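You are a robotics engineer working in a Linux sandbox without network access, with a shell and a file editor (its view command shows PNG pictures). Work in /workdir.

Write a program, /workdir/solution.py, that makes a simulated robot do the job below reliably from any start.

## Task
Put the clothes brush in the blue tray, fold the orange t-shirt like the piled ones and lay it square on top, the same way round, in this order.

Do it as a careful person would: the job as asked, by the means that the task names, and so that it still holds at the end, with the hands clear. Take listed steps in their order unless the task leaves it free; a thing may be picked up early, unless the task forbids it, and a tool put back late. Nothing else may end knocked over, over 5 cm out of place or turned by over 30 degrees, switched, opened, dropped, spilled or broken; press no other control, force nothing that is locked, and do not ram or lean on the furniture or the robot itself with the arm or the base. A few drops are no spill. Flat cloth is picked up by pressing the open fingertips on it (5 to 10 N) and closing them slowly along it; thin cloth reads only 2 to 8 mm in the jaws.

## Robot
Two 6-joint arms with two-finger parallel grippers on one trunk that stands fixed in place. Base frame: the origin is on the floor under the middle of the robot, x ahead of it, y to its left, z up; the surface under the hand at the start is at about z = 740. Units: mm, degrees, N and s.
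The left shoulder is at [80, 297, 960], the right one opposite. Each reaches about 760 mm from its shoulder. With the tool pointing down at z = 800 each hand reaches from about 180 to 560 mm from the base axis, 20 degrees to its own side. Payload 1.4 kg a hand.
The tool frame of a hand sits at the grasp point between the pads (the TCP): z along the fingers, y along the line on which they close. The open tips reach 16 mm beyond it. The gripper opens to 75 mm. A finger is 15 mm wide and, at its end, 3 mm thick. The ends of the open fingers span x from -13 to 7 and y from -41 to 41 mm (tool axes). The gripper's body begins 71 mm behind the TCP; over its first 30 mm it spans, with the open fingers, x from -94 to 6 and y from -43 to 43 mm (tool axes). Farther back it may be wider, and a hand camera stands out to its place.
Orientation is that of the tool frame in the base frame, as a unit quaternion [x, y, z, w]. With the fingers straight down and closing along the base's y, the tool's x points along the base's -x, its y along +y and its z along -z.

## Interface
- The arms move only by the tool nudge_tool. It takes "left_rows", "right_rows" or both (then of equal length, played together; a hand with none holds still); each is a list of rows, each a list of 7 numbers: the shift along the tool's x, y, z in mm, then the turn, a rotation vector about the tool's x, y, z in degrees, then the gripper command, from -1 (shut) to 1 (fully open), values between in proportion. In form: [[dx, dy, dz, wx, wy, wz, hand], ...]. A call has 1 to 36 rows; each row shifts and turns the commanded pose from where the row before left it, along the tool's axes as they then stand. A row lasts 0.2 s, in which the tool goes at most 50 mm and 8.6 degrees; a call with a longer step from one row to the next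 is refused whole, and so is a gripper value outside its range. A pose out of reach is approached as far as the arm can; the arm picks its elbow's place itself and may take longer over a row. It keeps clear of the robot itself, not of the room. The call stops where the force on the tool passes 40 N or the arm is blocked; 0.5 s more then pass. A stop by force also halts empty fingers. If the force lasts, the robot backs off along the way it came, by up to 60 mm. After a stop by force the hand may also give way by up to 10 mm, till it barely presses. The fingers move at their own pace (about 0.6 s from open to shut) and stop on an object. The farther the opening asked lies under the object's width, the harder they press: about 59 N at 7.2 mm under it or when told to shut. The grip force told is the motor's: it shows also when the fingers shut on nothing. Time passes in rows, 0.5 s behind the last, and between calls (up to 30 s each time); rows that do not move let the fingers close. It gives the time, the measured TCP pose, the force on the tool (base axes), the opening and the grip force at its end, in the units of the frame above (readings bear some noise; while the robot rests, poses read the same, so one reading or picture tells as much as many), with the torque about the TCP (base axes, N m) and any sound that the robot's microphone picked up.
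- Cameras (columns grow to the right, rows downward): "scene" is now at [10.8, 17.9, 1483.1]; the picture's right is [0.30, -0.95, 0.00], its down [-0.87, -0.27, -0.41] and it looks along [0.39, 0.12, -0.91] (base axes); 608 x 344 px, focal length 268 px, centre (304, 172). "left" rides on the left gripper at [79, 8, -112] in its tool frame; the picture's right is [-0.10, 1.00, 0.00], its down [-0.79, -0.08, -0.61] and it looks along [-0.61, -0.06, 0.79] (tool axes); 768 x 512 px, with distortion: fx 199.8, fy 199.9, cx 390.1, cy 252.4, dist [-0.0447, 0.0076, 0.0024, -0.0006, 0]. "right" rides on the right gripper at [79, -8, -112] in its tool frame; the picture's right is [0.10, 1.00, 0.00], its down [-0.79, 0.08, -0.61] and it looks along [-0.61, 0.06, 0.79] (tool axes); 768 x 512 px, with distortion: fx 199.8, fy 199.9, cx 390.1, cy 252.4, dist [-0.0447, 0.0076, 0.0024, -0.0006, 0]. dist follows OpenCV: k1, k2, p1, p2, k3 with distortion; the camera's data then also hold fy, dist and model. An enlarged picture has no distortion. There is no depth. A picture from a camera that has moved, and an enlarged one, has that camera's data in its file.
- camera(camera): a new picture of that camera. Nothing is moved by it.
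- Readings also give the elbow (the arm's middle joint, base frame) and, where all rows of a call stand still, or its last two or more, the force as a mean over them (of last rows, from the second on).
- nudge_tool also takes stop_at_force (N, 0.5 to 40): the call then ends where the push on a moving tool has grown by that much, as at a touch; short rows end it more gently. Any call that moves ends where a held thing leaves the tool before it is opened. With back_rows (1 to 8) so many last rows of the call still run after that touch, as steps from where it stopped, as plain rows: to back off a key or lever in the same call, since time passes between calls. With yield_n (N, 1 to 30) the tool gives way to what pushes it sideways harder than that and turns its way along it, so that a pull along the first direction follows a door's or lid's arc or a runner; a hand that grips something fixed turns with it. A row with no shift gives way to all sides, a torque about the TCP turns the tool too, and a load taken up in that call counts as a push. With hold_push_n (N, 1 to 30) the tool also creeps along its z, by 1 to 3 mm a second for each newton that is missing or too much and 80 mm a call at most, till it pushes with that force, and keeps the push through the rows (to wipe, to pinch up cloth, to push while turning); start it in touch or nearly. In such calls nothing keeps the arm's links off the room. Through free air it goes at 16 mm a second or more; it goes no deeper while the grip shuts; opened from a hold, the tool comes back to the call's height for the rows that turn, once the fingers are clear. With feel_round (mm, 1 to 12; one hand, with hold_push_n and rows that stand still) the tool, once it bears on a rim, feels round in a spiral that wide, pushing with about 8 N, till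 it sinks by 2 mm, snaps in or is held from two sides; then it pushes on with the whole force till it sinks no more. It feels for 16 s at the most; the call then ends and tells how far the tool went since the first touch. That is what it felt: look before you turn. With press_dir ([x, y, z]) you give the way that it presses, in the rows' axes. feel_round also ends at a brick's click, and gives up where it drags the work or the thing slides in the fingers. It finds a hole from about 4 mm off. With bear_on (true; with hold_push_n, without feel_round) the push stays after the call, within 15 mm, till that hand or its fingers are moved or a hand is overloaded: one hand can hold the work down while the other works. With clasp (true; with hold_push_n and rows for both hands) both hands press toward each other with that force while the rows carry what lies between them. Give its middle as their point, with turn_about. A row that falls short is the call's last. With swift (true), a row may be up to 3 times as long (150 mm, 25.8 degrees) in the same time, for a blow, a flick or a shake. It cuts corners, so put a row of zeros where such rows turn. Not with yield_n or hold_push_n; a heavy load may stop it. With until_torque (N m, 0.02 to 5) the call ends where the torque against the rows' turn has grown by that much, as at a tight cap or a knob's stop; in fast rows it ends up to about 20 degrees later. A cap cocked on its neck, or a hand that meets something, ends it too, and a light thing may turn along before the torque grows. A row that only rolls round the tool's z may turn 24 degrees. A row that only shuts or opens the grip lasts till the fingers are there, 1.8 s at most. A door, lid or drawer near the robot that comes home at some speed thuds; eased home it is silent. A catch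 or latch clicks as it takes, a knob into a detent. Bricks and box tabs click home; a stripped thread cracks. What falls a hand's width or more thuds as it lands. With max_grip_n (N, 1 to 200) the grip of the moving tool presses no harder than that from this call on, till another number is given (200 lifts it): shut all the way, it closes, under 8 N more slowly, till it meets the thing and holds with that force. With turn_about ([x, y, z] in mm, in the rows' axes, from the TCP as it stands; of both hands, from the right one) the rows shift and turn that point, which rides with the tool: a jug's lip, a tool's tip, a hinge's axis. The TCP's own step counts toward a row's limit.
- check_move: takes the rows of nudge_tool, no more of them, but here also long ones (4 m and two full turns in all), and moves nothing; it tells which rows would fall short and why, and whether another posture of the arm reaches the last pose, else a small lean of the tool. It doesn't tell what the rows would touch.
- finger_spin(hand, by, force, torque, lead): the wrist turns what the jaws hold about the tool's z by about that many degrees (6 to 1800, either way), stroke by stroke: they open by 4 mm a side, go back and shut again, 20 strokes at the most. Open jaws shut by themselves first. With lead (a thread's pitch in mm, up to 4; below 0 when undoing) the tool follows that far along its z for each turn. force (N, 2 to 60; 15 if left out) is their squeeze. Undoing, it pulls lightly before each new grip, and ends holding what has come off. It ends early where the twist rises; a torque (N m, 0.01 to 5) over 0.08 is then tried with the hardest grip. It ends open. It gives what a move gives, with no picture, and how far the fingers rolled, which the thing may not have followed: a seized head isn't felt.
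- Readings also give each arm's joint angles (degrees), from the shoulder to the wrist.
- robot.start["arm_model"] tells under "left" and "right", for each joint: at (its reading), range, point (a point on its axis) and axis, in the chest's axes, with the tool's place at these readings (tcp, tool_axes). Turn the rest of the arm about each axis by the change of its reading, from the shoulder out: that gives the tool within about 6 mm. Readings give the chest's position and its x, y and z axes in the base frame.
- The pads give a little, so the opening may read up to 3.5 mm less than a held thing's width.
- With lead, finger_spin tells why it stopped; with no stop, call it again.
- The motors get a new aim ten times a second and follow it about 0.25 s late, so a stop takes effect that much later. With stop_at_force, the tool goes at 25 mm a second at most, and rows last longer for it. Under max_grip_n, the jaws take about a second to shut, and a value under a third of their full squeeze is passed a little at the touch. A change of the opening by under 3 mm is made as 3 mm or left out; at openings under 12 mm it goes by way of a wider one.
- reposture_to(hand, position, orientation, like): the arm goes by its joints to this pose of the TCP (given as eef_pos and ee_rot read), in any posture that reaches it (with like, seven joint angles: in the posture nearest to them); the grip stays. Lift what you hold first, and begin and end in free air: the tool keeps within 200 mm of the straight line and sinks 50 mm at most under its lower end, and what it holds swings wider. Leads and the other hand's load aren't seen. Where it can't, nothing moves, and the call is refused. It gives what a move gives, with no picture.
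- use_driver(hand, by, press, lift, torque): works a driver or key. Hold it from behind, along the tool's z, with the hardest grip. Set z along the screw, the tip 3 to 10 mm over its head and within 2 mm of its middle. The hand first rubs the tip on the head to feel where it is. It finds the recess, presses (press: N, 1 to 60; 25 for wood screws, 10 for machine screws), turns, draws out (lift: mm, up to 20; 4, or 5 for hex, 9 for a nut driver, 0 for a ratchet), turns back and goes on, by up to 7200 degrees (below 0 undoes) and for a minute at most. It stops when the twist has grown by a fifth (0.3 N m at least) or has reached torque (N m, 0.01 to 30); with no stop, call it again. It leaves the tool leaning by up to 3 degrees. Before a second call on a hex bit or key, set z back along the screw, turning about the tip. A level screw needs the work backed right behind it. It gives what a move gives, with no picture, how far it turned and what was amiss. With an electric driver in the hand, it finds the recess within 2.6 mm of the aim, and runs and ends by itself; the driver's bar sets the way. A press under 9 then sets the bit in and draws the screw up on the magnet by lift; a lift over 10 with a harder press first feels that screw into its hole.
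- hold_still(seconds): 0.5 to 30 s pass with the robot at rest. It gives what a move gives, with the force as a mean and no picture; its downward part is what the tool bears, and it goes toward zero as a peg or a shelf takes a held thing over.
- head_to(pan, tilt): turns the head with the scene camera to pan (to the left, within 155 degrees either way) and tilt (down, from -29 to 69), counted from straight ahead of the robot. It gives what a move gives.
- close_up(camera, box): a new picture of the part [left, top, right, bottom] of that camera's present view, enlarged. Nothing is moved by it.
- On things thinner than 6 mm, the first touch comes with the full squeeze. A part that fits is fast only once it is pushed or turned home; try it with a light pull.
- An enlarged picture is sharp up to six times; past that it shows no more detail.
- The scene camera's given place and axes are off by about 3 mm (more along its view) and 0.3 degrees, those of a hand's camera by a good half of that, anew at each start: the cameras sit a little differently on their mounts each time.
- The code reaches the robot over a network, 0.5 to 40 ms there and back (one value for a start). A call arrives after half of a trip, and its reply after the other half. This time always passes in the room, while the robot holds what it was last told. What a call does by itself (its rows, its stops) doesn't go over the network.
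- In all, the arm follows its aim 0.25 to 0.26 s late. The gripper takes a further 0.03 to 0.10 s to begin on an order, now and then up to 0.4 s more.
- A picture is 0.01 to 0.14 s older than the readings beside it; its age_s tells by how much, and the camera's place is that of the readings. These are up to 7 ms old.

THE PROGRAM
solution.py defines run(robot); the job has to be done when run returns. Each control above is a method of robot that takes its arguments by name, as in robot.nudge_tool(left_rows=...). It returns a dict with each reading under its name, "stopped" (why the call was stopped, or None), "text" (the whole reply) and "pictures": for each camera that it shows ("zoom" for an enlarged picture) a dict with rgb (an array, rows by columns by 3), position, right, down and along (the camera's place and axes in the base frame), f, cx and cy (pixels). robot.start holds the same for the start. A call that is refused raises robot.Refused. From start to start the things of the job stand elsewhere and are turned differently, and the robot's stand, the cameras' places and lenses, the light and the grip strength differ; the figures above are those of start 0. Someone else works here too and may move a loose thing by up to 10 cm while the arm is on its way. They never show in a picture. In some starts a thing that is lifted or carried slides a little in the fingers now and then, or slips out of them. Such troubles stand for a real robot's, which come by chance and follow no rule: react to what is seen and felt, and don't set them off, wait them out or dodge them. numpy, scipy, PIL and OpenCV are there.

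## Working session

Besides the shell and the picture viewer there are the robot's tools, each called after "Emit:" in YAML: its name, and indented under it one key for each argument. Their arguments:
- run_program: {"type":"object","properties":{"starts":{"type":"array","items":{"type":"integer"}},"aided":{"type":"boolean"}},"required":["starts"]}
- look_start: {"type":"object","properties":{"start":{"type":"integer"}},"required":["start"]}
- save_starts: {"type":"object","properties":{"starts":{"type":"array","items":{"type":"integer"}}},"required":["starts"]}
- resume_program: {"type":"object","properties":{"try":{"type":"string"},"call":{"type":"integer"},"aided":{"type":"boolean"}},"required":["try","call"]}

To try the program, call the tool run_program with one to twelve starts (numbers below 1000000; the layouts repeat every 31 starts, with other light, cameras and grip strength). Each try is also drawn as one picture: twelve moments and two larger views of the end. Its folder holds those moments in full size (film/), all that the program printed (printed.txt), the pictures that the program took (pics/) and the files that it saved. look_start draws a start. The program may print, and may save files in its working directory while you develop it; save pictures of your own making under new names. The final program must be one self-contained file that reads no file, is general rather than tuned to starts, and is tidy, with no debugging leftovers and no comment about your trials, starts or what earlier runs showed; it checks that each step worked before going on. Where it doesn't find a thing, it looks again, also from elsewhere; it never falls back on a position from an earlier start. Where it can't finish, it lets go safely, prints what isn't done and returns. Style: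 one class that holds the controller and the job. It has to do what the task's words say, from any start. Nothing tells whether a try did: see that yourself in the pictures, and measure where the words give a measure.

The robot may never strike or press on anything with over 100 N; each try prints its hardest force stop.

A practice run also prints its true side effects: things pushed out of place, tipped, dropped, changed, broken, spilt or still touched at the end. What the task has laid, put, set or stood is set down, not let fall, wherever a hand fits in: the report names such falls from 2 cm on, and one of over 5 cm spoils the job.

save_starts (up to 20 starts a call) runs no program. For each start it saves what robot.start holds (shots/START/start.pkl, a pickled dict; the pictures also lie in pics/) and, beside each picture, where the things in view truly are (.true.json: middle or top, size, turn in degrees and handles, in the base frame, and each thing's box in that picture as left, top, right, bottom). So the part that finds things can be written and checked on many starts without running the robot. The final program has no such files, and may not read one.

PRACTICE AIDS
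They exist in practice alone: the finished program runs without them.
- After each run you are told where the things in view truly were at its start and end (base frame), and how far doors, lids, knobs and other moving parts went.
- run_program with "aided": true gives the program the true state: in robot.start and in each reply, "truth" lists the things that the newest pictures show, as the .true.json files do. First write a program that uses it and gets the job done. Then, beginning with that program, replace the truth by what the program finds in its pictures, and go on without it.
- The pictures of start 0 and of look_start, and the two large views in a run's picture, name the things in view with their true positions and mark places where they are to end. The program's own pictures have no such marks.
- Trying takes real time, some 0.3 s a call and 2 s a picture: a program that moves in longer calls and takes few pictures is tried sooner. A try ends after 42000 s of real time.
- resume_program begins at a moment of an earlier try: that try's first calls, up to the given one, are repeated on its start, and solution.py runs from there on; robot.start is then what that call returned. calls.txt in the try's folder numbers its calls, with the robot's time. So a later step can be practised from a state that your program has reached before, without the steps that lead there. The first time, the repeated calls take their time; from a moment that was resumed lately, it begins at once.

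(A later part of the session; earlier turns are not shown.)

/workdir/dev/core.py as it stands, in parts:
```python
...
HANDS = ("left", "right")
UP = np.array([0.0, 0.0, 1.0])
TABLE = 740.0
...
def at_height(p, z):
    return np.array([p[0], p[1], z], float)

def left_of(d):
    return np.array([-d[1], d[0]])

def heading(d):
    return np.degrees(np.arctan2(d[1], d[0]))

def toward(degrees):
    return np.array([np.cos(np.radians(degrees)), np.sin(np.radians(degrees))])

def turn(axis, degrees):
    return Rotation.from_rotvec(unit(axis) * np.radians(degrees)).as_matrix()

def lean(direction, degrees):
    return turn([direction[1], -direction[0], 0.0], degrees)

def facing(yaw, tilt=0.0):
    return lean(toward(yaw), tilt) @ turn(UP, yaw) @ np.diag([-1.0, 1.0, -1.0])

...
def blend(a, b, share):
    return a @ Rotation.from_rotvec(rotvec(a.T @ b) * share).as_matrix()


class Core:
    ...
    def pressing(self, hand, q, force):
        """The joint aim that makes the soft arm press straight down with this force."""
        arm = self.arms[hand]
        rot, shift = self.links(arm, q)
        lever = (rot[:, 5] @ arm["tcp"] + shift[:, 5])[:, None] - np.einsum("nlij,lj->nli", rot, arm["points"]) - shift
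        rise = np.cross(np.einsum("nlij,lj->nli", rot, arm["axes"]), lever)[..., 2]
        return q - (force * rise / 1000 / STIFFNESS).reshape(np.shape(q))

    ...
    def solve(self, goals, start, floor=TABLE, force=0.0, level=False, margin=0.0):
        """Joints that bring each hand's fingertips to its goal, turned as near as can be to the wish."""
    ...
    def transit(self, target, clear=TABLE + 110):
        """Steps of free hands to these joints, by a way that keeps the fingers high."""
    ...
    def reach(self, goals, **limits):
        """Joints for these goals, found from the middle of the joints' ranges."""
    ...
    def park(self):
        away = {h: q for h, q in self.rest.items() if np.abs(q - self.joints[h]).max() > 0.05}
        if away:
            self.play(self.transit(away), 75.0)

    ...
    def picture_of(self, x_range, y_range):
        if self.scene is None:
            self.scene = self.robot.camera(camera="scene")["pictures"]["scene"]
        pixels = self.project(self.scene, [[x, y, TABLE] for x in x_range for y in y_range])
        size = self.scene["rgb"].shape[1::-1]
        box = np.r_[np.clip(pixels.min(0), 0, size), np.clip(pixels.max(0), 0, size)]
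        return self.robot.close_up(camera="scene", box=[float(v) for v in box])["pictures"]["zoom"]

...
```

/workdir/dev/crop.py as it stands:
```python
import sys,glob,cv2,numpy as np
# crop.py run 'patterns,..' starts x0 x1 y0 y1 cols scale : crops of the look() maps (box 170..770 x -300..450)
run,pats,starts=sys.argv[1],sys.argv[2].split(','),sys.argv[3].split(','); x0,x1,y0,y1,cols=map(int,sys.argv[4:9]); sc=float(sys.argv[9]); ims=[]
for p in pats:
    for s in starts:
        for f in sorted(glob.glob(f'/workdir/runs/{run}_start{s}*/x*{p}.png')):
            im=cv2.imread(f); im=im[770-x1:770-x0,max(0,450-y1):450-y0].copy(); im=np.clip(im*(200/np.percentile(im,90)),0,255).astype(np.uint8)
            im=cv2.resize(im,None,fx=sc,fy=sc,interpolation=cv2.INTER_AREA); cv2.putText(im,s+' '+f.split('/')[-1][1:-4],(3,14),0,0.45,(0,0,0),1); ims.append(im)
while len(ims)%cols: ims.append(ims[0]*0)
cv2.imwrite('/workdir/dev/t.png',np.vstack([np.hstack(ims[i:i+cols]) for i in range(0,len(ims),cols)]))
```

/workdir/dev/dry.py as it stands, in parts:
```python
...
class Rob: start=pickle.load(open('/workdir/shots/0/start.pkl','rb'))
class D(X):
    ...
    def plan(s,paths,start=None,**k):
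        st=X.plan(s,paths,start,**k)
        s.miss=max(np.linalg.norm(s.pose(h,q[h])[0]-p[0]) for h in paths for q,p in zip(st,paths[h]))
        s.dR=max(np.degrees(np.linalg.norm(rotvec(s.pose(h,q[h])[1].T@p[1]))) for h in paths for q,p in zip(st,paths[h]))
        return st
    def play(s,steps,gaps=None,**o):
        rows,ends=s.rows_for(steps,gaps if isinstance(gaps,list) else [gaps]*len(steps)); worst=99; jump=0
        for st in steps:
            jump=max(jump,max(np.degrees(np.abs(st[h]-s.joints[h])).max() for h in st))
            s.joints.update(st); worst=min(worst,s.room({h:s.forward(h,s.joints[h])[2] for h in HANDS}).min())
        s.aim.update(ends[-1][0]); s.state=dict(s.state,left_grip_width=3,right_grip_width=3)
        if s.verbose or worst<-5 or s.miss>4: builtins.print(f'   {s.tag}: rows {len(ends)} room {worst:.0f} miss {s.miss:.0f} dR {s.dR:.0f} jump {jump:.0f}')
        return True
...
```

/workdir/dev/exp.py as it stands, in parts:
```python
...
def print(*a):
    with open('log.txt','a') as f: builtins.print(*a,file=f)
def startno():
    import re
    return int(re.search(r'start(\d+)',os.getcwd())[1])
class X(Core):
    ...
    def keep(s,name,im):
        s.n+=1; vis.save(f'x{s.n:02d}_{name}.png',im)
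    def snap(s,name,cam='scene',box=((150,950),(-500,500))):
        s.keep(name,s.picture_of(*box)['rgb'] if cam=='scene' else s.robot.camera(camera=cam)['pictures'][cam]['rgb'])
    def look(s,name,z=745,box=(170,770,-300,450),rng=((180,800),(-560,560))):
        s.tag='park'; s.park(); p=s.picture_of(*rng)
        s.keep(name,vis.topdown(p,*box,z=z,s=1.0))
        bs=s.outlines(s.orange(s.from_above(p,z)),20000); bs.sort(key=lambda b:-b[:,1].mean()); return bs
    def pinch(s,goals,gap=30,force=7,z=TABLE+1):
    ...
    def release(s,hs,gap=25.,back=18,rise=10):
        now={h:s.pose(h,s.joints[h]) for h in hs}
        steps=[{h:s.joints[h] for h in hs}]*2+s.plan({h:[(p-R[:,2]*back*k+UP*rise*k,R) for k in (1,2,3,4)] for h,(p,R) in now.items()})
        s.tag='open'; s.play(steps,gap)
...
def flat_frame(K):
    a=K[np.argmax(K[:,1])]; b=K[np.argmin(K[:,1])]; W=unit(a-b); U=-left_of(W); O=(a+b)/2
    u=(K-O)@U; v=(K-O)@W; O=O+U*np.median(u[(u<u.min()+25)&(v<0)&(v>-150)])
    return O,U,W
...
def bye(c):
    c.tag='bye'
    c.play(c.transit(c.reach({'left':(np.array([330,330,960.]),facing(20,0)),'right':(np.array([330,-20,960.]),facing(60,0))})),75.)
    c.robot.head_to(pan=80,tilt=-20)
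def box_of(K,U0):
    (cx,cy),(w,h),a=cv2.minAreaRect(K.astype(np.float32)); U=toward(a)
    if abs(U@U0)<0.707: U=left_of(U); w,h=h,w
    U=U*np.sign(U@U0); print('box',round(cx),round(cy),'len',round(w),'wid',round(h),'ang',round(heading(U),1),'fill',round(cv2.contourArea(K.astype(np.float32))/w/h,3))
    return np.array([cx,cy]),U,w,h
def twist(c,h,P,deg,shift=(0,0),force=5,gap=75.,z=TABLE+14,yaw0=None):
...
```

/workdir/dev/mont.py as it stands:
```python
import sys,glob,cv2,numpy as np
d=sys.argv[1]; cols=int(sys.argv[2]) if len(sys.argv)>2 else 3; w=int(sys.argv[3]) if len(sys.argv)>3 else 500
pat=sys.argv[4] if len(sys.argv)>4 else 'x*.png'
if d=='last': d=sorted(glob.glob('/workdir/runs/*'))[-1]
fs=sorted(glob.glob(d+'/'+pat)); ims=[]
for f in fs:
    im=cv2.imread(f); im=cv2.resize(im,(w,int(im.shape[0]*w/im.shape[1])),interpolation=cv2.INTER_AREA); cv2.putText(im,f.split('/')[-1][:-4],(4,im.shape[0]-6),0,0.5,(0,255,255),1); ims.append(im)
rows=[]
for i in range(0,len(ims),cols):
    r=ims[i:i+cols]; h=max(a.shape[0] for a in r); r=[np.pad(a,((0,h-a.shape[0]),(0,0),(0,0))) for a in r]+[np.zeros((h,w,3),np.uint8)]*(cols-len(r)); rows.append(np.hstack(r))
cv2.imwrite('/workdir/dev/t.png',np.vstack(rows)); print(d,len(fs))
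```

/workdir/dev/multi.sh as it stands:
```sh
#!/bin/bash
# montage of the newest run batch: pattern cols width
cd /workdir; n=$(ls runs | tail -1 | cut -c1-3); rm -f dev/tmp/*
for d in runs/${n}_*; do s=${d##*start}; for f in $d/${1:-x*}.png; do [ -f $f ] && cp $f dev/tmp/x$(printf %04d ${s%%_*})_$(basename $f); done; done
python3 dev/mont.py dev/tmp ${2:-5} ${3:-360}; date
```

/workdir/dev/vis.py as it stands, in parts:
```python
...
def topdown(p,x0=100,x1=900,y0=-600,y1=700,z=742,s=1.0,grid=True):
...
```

Emit:
resume_program:
  try: "015_start92"
  call: 27
  aided: true

```text
start 92: the program ran to its end; ended at 130 s after 16 calls; force stops 0; side effects: none; picture: runs/016_start92/film.png
truly, at the start (base frame, mm): clothes brush middle [388.0, -111.0, 757.0], turned -23.0 degrees; tee tray top [562.0, -202.0, 744.0], turned -82.0 degrees; orange t-shirt middle [469.0, 222.0, 742.0], its own corners (two of the hem, then the upper outer ends) [[217.0, 30.0, 742.0], [202.0, 394.0, 743.0], [585.0, 502.0, 743.0], [607.0, -47.0, 743.0]], the middle of its top edge [693.0, 231.0, 742.0], 100% lying open; folded club shirt middle [320.0, -296.0, 771.0], turned -94.0 degrees; folded club shirt middle [317.0, -308.0, 750.0], turned -97.0 degrees; blue tray middle [562.0, -202.0, 751.0], turned -82.0 degrees; paper tape roll middle [224.0, 560.0, 752.0], turned -90.0 degrees
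truly, at the end (base frame, mm): clothes brush middle [388.0, -111.0, 757.0], turned -23.0 degrees; tee tray top [562.0, -202.0, 744.0], turned -82.0 degrees; orange t-shirt middle [435.0, 71.0, 752.0], its own corners (two of the hem, then the upper outer ends) [[372.0, 176.0, 760.0], [352.0, 30.0, 751.0], [422.0, 161.0, 751.0], [382.0, 28.0, 747.0]], the middle of its top edge [320.0, 147.0, 742.0], 29% lying open; paper tape roll middle [224.0, 560.0, 752.0], turned -90.0 degrees; folded club shirt middle [320.0, -296.0, 771.0], turned -94.0 degrees; folded club shirt middle [317.0, -308.0, 750.0], turned -97.0 degrees; blue tray middle [562.0, -202.0, 751.0], turned -82.0 degrees
truly, parts that move: mailer left inner wall turns from 90 (shut) to 0 (open) degrees: 0 at the start, 0 to 0 on the way, 0 at the end; mailer left wall top turns from 90 (shut) to 0 (open) degrees: 0 at the start, 0 to 0 on the way, 0 at the end; mailer left outer wall turns from 90 (shut) to 0 (open) degrees: -0 at the start, -0 to -0 on the way, -0 at the end; mailer left back ear turns from 90 (shut) to 0 (open) degrees: 0 at the start, 0 to 0 on the way, 0 at the end; mailer left lid wing turns from 90 (shut) to 0 (open) degrees: 0 at the start, 0 to 0 on the way, 0 at the end
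```

```bash
cd /workdir; d=$(ls -d runs/016*); echo $d; grep -vE "park|over" $d/log.txt | cut -c1-150; python3 dev/crop.py 016 a,b,c 92 220 640 -100 320 3 1.0
```

```text
runs/016_start92
box 459 135 len 253 wid 208 ang 5.1 fill 0.909
[101.3/15] down  | l tip[451 135 749] z[-0. -0. -1.] err[-2 -2  6] F[ 2 -1  3] w74.5/0
[105.7/93] twist  | l tip[421 100 749] z[-0.04  0.03 -1.  ] err[-12   1   6] F[ 4 -1  4] w74.5/0
[107.0/112] up  | l tip[429  96 819] z[-0.02  0.02 -1.  ] err[-10   0 -14] F[-4  2 -1] w74.5/0
box 440 106 len 259 wid 210 ang 78.1 fill 0.9
[115.7/133] down  | l tip[432 106 752] z[-0. -0. -1.] err[-2 -3  9] F[1 0 3] w74.5/0
[119.8/202] twist  | l tip[419  80 751] z[-0.05  0.02 -1.  ] err[-15  -1   8] F[ 5 -4  4] w74.5/0
[121.2/215] up  | l tip[427  75 825] z[-0.02  0.01 -1.  ] err[-12  -1  -9] F[-1  1 -2] w74.5/0
box 424 81 len 271 wid 207 ang 148.6 fill 0.897
[128.3/221] bye  | l tip[328 332 957] z[-0.  0. -1.] err[-2  2 -3] F[2 1 1] w74.5/0 | r tip[322 -18 961] z[ 0.02  0.02 -1.  ] err[-8  2  1] F[-1  0 -1
```

View /workdir/dev/t.png

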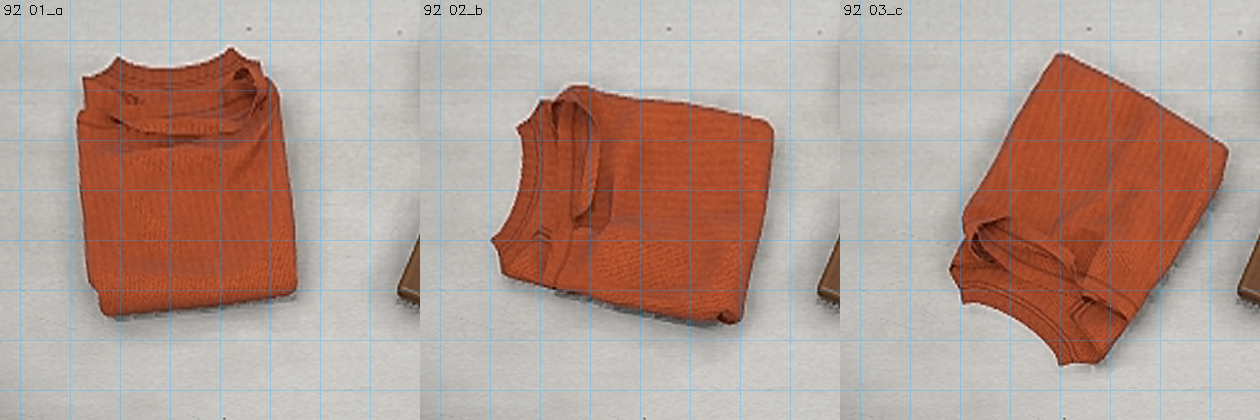

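```bash
cd /workdir; cat >> dev/exp.py <<'E'
def carry(c,K,U0,pile,pang,gap=45,inset=12,side=20,start=15,end=22,zend=22,bow=25,tl=38,hang=222,snap=True):
    P,U,L,w=box_of(K,U0); F=-U; W=left_of(F); ang=heading(F)
    u=(K-P)@F; v=(K-P)@W; m=u>u.max()-60; vl,vr=v[m].max()-side,v[m].min()+side
    A={h:P+W*a+F*(u[np.abs(v-a)<8].max()-inset) for h,a in (('left',vl),('right',vr))}
    got=c.pinch({'left':(A['left'],facing(ang-90,tl)),'right':(A['right'],facing(ang-90,-8))},gap=gap,force=8,z=TABLE+5)
    print('held',[c.state[h+'_grip_width'] for h in HANDS])
    half=np.linalg.norm(A['left']-A['right'])/2; mid=(A['left']+A['right'])/2; a0=heading(A['left']-A['right'])-90
    def both(m,a,z): return {h:(at_height(m+s*half*left_of(toward(a)),z),turn(UP,a-a0)@got[h][1]) for h,s in (('left',1),('right',-1))}
    def go(seq,pace):
        path={h:[] for h in HANDS}
        for x0,x1 in zip(seq,seq[1:]):
            x0,x1=np.array(x0),np.array(x1); n=int(max(np.linalg.norm((x1-x0)[[0,1,3]]),abs(x1[2]-x0[2])*4)/pace)+1
            for t in np.arange(1,n+1)/n:
                x=x0+(x1-x0)*t
                for h,g in both(x[:2],x[2],x[3]).items(): path[h].append(g)
        return c.play(c.plan(path,floor=783 if seq[0][3]>800 else TABLE))
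    top=781; D=toward(pang); far=np.array(pile)+D*(122+start); near=np.array(pile)-D*(122-end); high=top+hang+25
    c.tag='lift'; go([(*mid,a0,TABLE+5),(*(mid-F*30),a0,TABLE+90),(*(mid-F*60),a0,high)],20)
    if snap: c.snap('hang',box=((150,800),(-300,400)))
    c.tag='carry'; go([(*(mid-F*60),a0,high),(*far,pang,high)],20)
    if snap: c.snap('above',box=((150,800),(-650,50)))
    seq=[(*far,pang,high)]+[(*(far+(near-far)*t),pang,top+hang-12+(zend-hang+12)*t+bow*np.sin(np.pi*t)) for t in np.linspace(0.04,1,14)]
    c.tag='lay'; go(seq,20)
    print('held',[c.state[h+'_grip_width'] for h in HANDS])
    c.release(HANDS,gap=35.)
def look_pile(c,name,pile):
    c.tag='park'; c.park(); p=c.picture_of((pile[0]-170,pile[0]+170),(pile[1]-170,pile[1]+170))
    c.keep(name,vis.topdown(p,int(pile[0])-160,int(pile[0])+160,int(pile[1])-160,int(pile[1])+160,z=800,s=1.5))
E
cd dev; python3 - <<'E'
from dry import *
import exp,json,glob
exp.print=lambda *a:0
def rect(P,ang,L=245,w=208):
    Q=np.array([(-1,1),(1,1),(1,-1),(-1,-1),(-1,1)])*[L/2,w/2]
    Q=np.vstack([np.linspace(a,b,int(np.linalg.norm(a-b))+1) for a,b in zip(Q,Q[1:])]); U=toward(ang)
    return np.array(P)+Q[:,:1]*U+Q[:,1:]*left_of(U)
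for pile,pa in (((320,-296),-4),((366,-425),1),((304,-424),0),((306,-269),3),((421,-230),7),((316,-389),8)):
    builtins.print(pile)
    c=D(Rob()); c.verbose=False; c.park(); c.verbose=pile[0]==320
    carry(c,rect((380,30),205),toward(205),pile,pa); builtins.print(np.degrees(c.joints['left']).round(),np.degrees(c.joints['right']).round())
E
```

```text
(320, -296)
   over: rows 21 room 65 miss 0 dR 1 jump 9
   down: rows 5 room 60 miss 0 dR 1 jump 5
   close: rows 7 room 66 miss 0 dR 1 jump 0
   lift: rows 17 room 60 miss 0 dR 12 jump 5
   carry: rows 18 room 61 miss 0 dR 25 jump 10
   lay: rows 26 room -0 miss 0 dR 24 jump 8
   open: rows 6 room -0 miss 0 dR 0 jump 8
[ 65.  26.  93.  27.  73. -23.] [-44.  -4. 123.  71.  85.  50.]
(366, -425)
[ 69.  51.  58.  28.  78. -15.] [-57.  23.  92.  74.  83.  39.]
(304, -424)
[ 70.  53.  53.  36.  70. -16.] [-60.  18.  98.  75.  90.  30.]
(306, -269)
[ 64.  26.  92.  32.  66. -20.] [-43.  -8. 126.  71.  83.  48.]
(421, -230)
[ 55.  24.  96.  26.  73. -23.] [-23.   8. 111.  66.  80.  67.]
(316, -389)
[70. 54. 48. 44. 71. -7.] [-59.  15. 102.  73.  84.  31.]
```

```bash
cd /workdir; tail -4 runs/016_start92/calls.txt; cat > solution.py <<'E'
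import sys; sys.path.insert(0,'/workdir/dev')
from exp import *
def run(robot):
    c=X(robot)
    K=c.look('a',z=755)[0]; P,U,L,w=box_of(K,toward(150))
    twist(c,'left',P,205-heading(U)%360+15,np.array([390,40])-P,force=4)
    K=c.look('b',z=755)[0]
    carry(c,K,toward(205),(320,-296),-4)
    look_pile(c,'laid',(320,-296))
    bye(c)
E
```

```text
40 124.5 s nudge_tool
41 124.5 s close_up
42 128.3 s nudge_tool
43 130.3 s head_to
```

Emit:
resume_program:
  try: "016_start92"
  call: 41
  aided: true

```text
start 92: the program ran to its end; ended at 181 s after 21 calls; force stops 0; side effects: none; picture: runs/017_start92/film.png
truly, at the start (base frame, mm): clothes brush middle [388.0, -111.0, 757.0], turned -23.0 degrees; tee tray top [562.0, -202.0, 744.0], turned -82.0 degrees; orange t-shirt middle [469.0, 222.0, 742.0], its own corners (two of the hem, then the upper outer ends) [[217.0, 30.0, 742.0], [202.0, 394.0, 743.0], [585.0, 502.0, 743.0], [607.0, -47.0, 743.0]], the middle of its top edge [693.0, 231.0, 742.0], 100% lying open; folded club shirt middle [320.0, -296.0, 771.0], turned -94.0 degrees; folded club shirt middle [317.0, -308.0, 750.0], turned -97.0 degrees; blue tray middle [562.0, -202.0, 751.0], turned -82.0 degrees; paper tape roll middle [224.0, 560.0, 752.0], turned -90.0 degrees
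truly, at the end (base frame, mm): clothes brush middle [388.0, -111.0, 757.0], turned -23.0 degrees; tee tray top [562.0, -202.0, 744.0], turned -82.0 degrees; orange t-shirt middle [292.0, -295.0, 794.0], its own corners (two of the hem, then the upper outer ends) [[417.0, -232.0, 783.0], [303.0, -377.0, 789.0], [378.0, -267.0, 787.0], [326.0, -351.0, 789.0]], the middle of its top edge [429.0, -337.0, 783.0], 30% lying open; paper tape roll middle [224.0, 560.0, 752.0], turned -90.0 degrees; folded club shirt middle [320.0, -296.0, 771.0], turned -94.0 degrees; folded club shirt middle [317.0, -308.0, 750.0], turned -97.0 degrees; blue tray middle [562.0, -202.0, 751.0], turned -82.0 degrees
truly, parts that move: mailer left inner wall turns from 90 (shut) to 0 (open) degrees: 0 at the start, 0 to 0 on the way, 0 at the end; mailer left wall top turns from 90 (shut) to 0 (open) degrees: 0 at the start, 0 to 0 on the way, 0 at the end; mailer left outer wall turns from 90 (shut) to 0 (open) degrees: -0 at the start, -0 to -0 on the way, -0 at the end; mailer left back ear turns from 90 (shut) to 0 (open) degrees: 0 at the start, 0 to 0 on the way, 0 at the end; mailer left front ear turns from 90 (shut) to 0 (open) degrees: -0 at the start, -0 to -0 on the way, -0 at the end; mailer left lid wing turns from 90 (shut) to 0 (open) degrees: 0 at the start, 0 to 0 on the way, 0 at the end
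```

```bash
cd /workdir; d=$(ls -d runs/017*); echo $d; grep -vE "park|over|bye" $d/log.txt | cut -c1-200; bash dev/multi.sh 'x0[2-5]*' 2 620
```

```text
runs/017_start92
box 424 81 len 271 wid 207 ang 148.5 fill 0.897
[129.8/17] down  | l tip[421  81 751] z[-0. -0. -1.] err[ 2 -3  7] F[-5  4  2] w74.5/0
[133.3/71] twist  | l tip[385  44 750] z[-0.01  0.02 -1.  ] err[-1  0  6] F[1 0 2] w74.5/0
[134.6/86] up  | l tip[385  44 826] z[-0.    0.01 -1.  ] err[-5  3 -8] F[-4  4 -1] w74.5/0
box 394 45 len 272 wid 208 ang -155.9 fill 0.893
   pinch left [465. 167. 745.] miss 0.0 q [  9.  37. 114.   5.  59. -50.] dR [0. 0. 0.]
   pinch right [542.  19. 745.] miss 0.2 q [ 39.  77.  34.  54. 119.  62.] dR [-30. -29.  38.]
[144.6/106] down  | l tip[466 165 752] z[ 0.26 -0.56 -0.79] err[23 -9 29] F[0 2 9] w44.5/0 | r tip[537  22 750] z[ 0.51 -0.24 -0.83] err[16 16 44] F[ 3  5 10] w44.9/0
[151.8/214] close  | l tip[464 160 752] z[ 0.25 -0.58 -0.77] err[ 22 -14  29] F[0 1 8] w7.3/11 | r tip[535  20 750] z[ 0.5  -0.25 -0.83] err[14 14 44] F[-1  1  9] w7.8/15
held [7.3, 7.8]
[156.0/269] lift  | l tip[ 409  140 1021] z[ 0.24 -0.57 -0.79] err[-1 -3 -7] F[ 0  0 -2] w6.9/9 | r tip[ 481    0 1015] z[ 0.59 -0.14 -0.8 ] err[ -5   5 -13] F[-3 -3 -3] w7.3/14
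[160.4/312] carry  | l tip[ 456 -221 1037] z[ 0.18 -0.85 -0.5 ] err[-7  1  9] F[-3  3 -1] w6.7/8 | r tip[ 449 -381 1025] z[ 0.29 -0.45 -0.84] err[-2  7 -3] F[1 1 0] w7.1/12
[166.5/399] lay  | l tip[ 230 -216  810] z[-0.06 -0.63 -0.77] err[  4 -10   6] F[ 4 -3  1] w6.7/8 | r tip[ 214 -370  804] z[ 0.16 -0.41 -0.9 ] err[-1  2  1] F[-2  1  0] w7.1/13
held [6.7, 7.1]
[168.3/430] open  | l tip[ 233 -219  811] z[-0.05 -0.64 -0.76] err[  1 -56 -89] F[0 0 0] w34.6/0 | r tip[ 211 -370  804] z[ 0.14 -0.42 -0.9 ] err[   6  -27 -104] F[-2  0  1] w35.3/0
      ! left hand out of reach, approached as far as the arm can: row 1 (row 1: the arm can't take that pose from this posture; short by 0.0 mm and 3.0 degrees)
dev/tmp 4
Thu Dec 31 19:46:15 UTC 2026
```

View /workdir/dev/t.png

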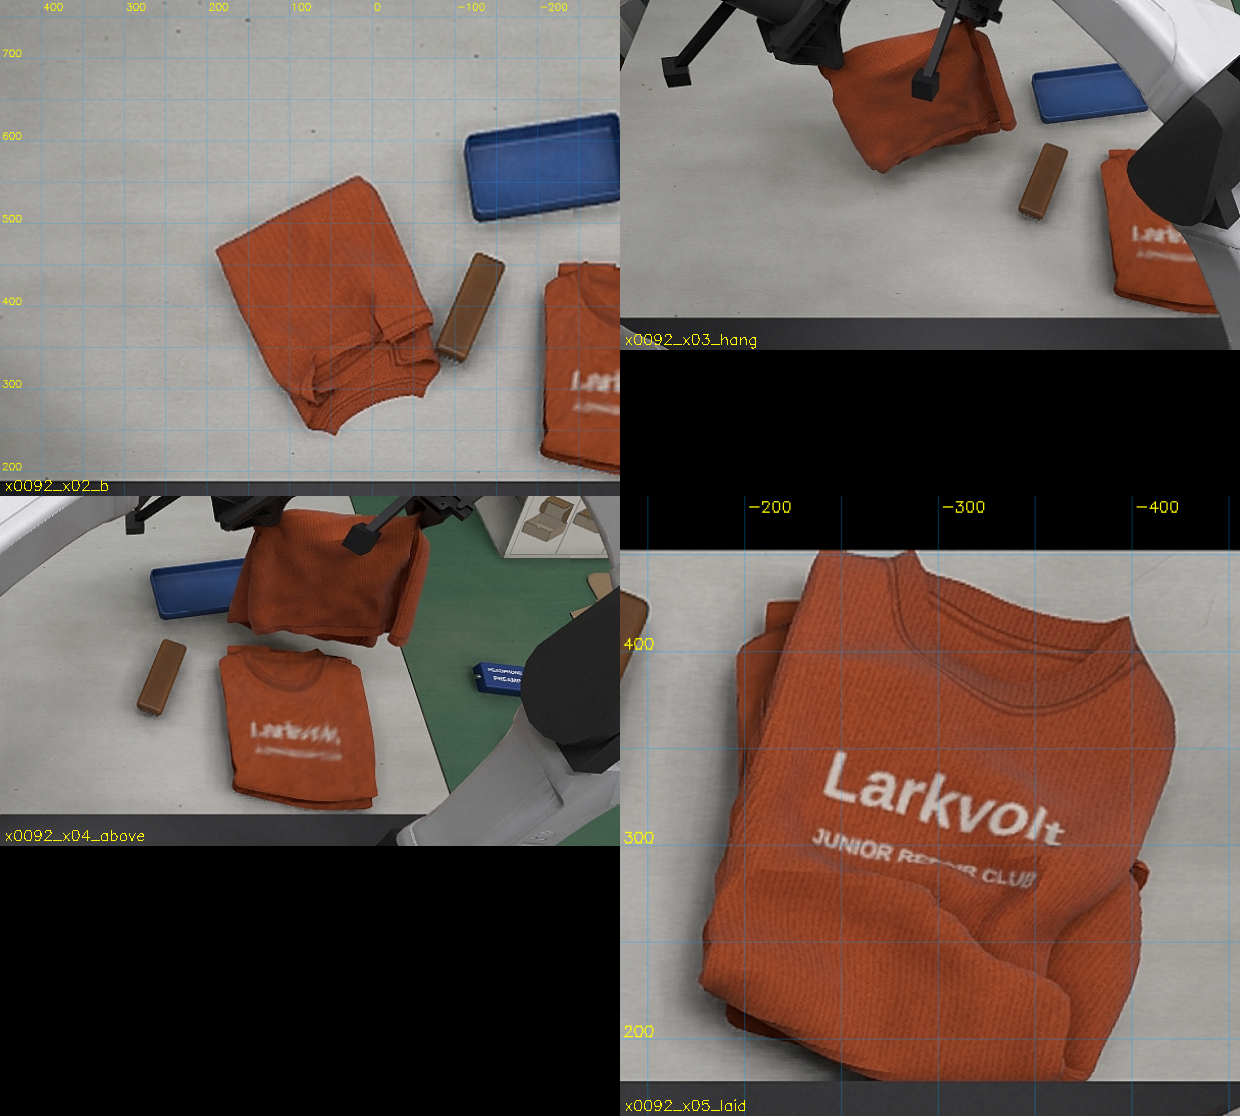

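```bash
cd /workdir; cat >> dev/exp.py <<'E'
from scipy.spatial import cKDTree
def register(old,new,T=None):
    """rigid 3x3 that takes the unchanged parts of the old outline onto the new"""
    T=np.eye(3) if T is None else T.copy(); tree=cKDTree(new)
    tan=np.roll(new,-6,0)-np.roll(new,6,0); nor=np.c_[-tan[:,1],tan[:,0]]; nor/=np.linalg.norm(nor,axis=1)[:,None]+1e-9
    t0=np.roll(old,-6,0)-np.roll(old,6,0); n0=np.c_[-t0[:,1],t0[:,0]]; n0/=np.linalg.norm(n0,axis=1)[:,None]+1e-9
    for lim in np.r_[np.linspace(40,4,20),[4]*5]:
        p=old@T[:2,:2].T+T[:2,2]; d,i=tree.query(p); m=(d<lim)&(np.sum(n0@T[:2,:2].T*nor[i],1)>0.9)&(p[:,0]>195)
        if m.sum()<30: break
        c=p[m].mean(0); n=nor[i[m]]; r=p[m]-c
        A=np.c_[n,(r[:,0]*n[:,1]-r[:,1]*n[:,0])/200]; x=np.linalg.solve(A.T@A+2*np.eye(3),A.T@np.sum((new[i[m]]-p[m])*n,1))
        T=motion(c,c+x[:2],np.degrees(x[2]/200))@T
    return T
def motion(a,b,deg):
    T=np.eye(3); T[:2,:2]=turn(UP,deg)[:2,:2]; T[:2,2]=b-T[:2,:2]@a; return T
def deep_point(K,d,inset):
    lo=K.min(0)-3; m=np.zeros((np.ptp(K,axis=0)+7).astype(int),np.uint8); cv2.fillPoly(m,[(K-lo)[:,::-1].astype(np.int32)],1)
    P=np.argwhere(cv2.distanceTransform(m,cv2.DIST_L2,5)>=inset)+lo; return P[np.argmax(P@d)]
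class Shirt:
    def __init__(s,c):
        s.c=c; s.K=c.look('flat')[0]; O,U,W=flat_frame(s.K); s.F=motion(np.zeros(2),O,heading(U))
        s.tips={side:s.local(deep_point(s.K,s.dir(side*70),13)) for side in (1,-1)}; print('frame',O.round(),heading(U).round(1),'tips',s.tips,'neck',s.top(0))
    def at(s,u,v): return (s.F@[u,v,1])[:2]
    def local(s,P): return (P-s.F[:2,2])@s.F[:2,:2]
    @property
    def ang(s): return heading(s.F[:2,0])
    def dir(s,deg): return toward(s.ang+deg)
    def top(s,v):
        L=s.local(s.K); return L[np.abs(L[:,1]-v)<4,0].max()
    def edges(s,side,us):
        L=s.local(s.K); return np.array([np.max(side*L[np.abs(L[:,0]-u)<2,1]) for u in us])
    def look(s,name,T=None):
        K=s.c.look(name)[0]; T=register(s.K,K,T); s.K=K; old=s.at(250,0); s.F=T@s.F
        us=[15,70,130,190,250,310,370,420,455]
        try: print(name,'moved',(s.at(250,0)-old).round(),'O',s.at(0,0).round(),'ang',s.ang.round(1),'L',s.edges(1,us).round().astype(int),'R',s.edges(-1,us).round().astype(int))
        except ValueError: pass
def tilt_for(c,h,P,lo=0): return float(np.clip((np.linalg.norm(P-c.arms[h]['points'][0][:2])-440)/5.2,lo,42))
def flip(c,h,A,B,d,yawA,yawB,roll=45,k=0.8,zend=14):
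    p0,R0=c.pinch({h:(A,facing(yawA,tilt_for(c,h,A,-5)))})[h]
    print('held',c.state[h+'_grip_width'])
    if c.state[h+'_grip_width']<0.8: c.release([h]); return False
    R1=lean(d,roll)@facing(yawB,tilt_for(c,h,B,-5))
    L=abs((A-B)@d)/2; n=int(L/14)+4; path=[]
    for a in np.arange(1,n+1)/n:
        path.append((at_height(A+(B-A)*(1-np.cos(np.pi*a))/2,TABLE+4+zend*a+k*L*np.sin(np.pi*a)),blend(R0,R1,a)))
    c.tag='arc'; c.play(c.plan({h:path})); c.release([h]); return True
def side1(c,S,side,vb=47,e=120,du=0,k=0.9,ya=35,yb=-25,hu=24):
    for _ in range(2):
        ok=flip(c,'left',S.at(hu,side*(S.edges(side,[hu])[0]-12)),S.at(hu,side*vb),S.dir(side*90),S.ang,S.ang); S.look('hem')
        if ok: break
    for _ in range(2):
        u,v=S.tips[side]
        ok=flip(c,'left',deep_point(S.K,S.dir(side*85),13),S.at(u+du,2*side*e-v),S.dir(side*90),S.ang+side*ya,S.ang+side*yb,k=k); S.look('sleeve')
        if ok: break
def slide(c,spots,T,force=4,gap=75.,z=TABLE+4):
    """spots: hand -> (place, yaw); all ride with the rigid motion T"""
    deg=heading(T[:2,0]); mid=np.mean([p for p,_ in spots.values()],0); end=(T@[*mid,1])[:2]
    n=int(max(abs(deg)/5,np.linalg.norm(end-mid)/12))+2
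    def at(a,dz=0):
        M=motion(mid,mid+(end-mid)*a,deg*a); out={}
        for h,(p,y) in spots.items():
            t=max(tilt_for(c,h,p,0),tilt_for(c,h,(T@[*p,1])[:2],0))
            out[h]=(at_height((M@[*p,1])[:2],z+dz),facing(y+deg*a,t))
        return out
    seq=lambda L:{h:[g[h] for g in L] for h in spots}
    q=c.reach(at(0),level=True,force=force); start={**c.joints,**q}
    up=c.plan(seq([at(0,15),at(0,50)]),start,level=True)
    c.tag='over'; c.play(c.transit(up[-1]),gap)
    st=c.plan(seq([at(a) for a in np.arange(n+1)/n]),start,level=True,force=force)
    pr=[{h:c.pressing(h,s[h],force) for h in spots} for s in st]
    c.tag='down'; c.play([up[0],st[0],pr[0],pr[0]])
    c.tag='slide'; c.play(pr[1:]); c.joints.update(st[-1])
    c.tag='up'; c.play(c.plan(seq([at(1,d) for d in (0,20,50,80)])))
E
cat > solution.py <<'E'
import sys; sys.path.insert(0,'/workdir/dev')
from exp import *
def run(robot):
    c=X(robot); c.state=robot.head_to(pan=0,tilt=60)
    V=startno()//31-6
    P=[dict(e=115,k=0.8),dict(e=122,k=0.95),dict(e=122,du=15,k=0.8),dict(e=128,du=15,k=0.95),dict(vb=35,e=122,du=-12,k=0.95),dict(vb=35,e=122,k=0.95,ya=10,yb=10),
       dict(e=122,du=25,k=0.95,ya=35,yb=0),dict(vb=60,e=122,k=0.65)][V]
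    S=Shirt(c)
    side1(c,S,1,**P); side1(c,S,-1,**P)
    T=motion(S.at(0,0),np.array([240,100.]),-S.ang)
    if V%2: slide(c,{'left':(S.at(330,0),-10),'right':(S.at(110,0),20)},T)
    else: slide(c,{'left':(S.at(245,0),-80)},T)
    S.look('slid',T)
    bye(c)
E
```

```text
(no output)
```

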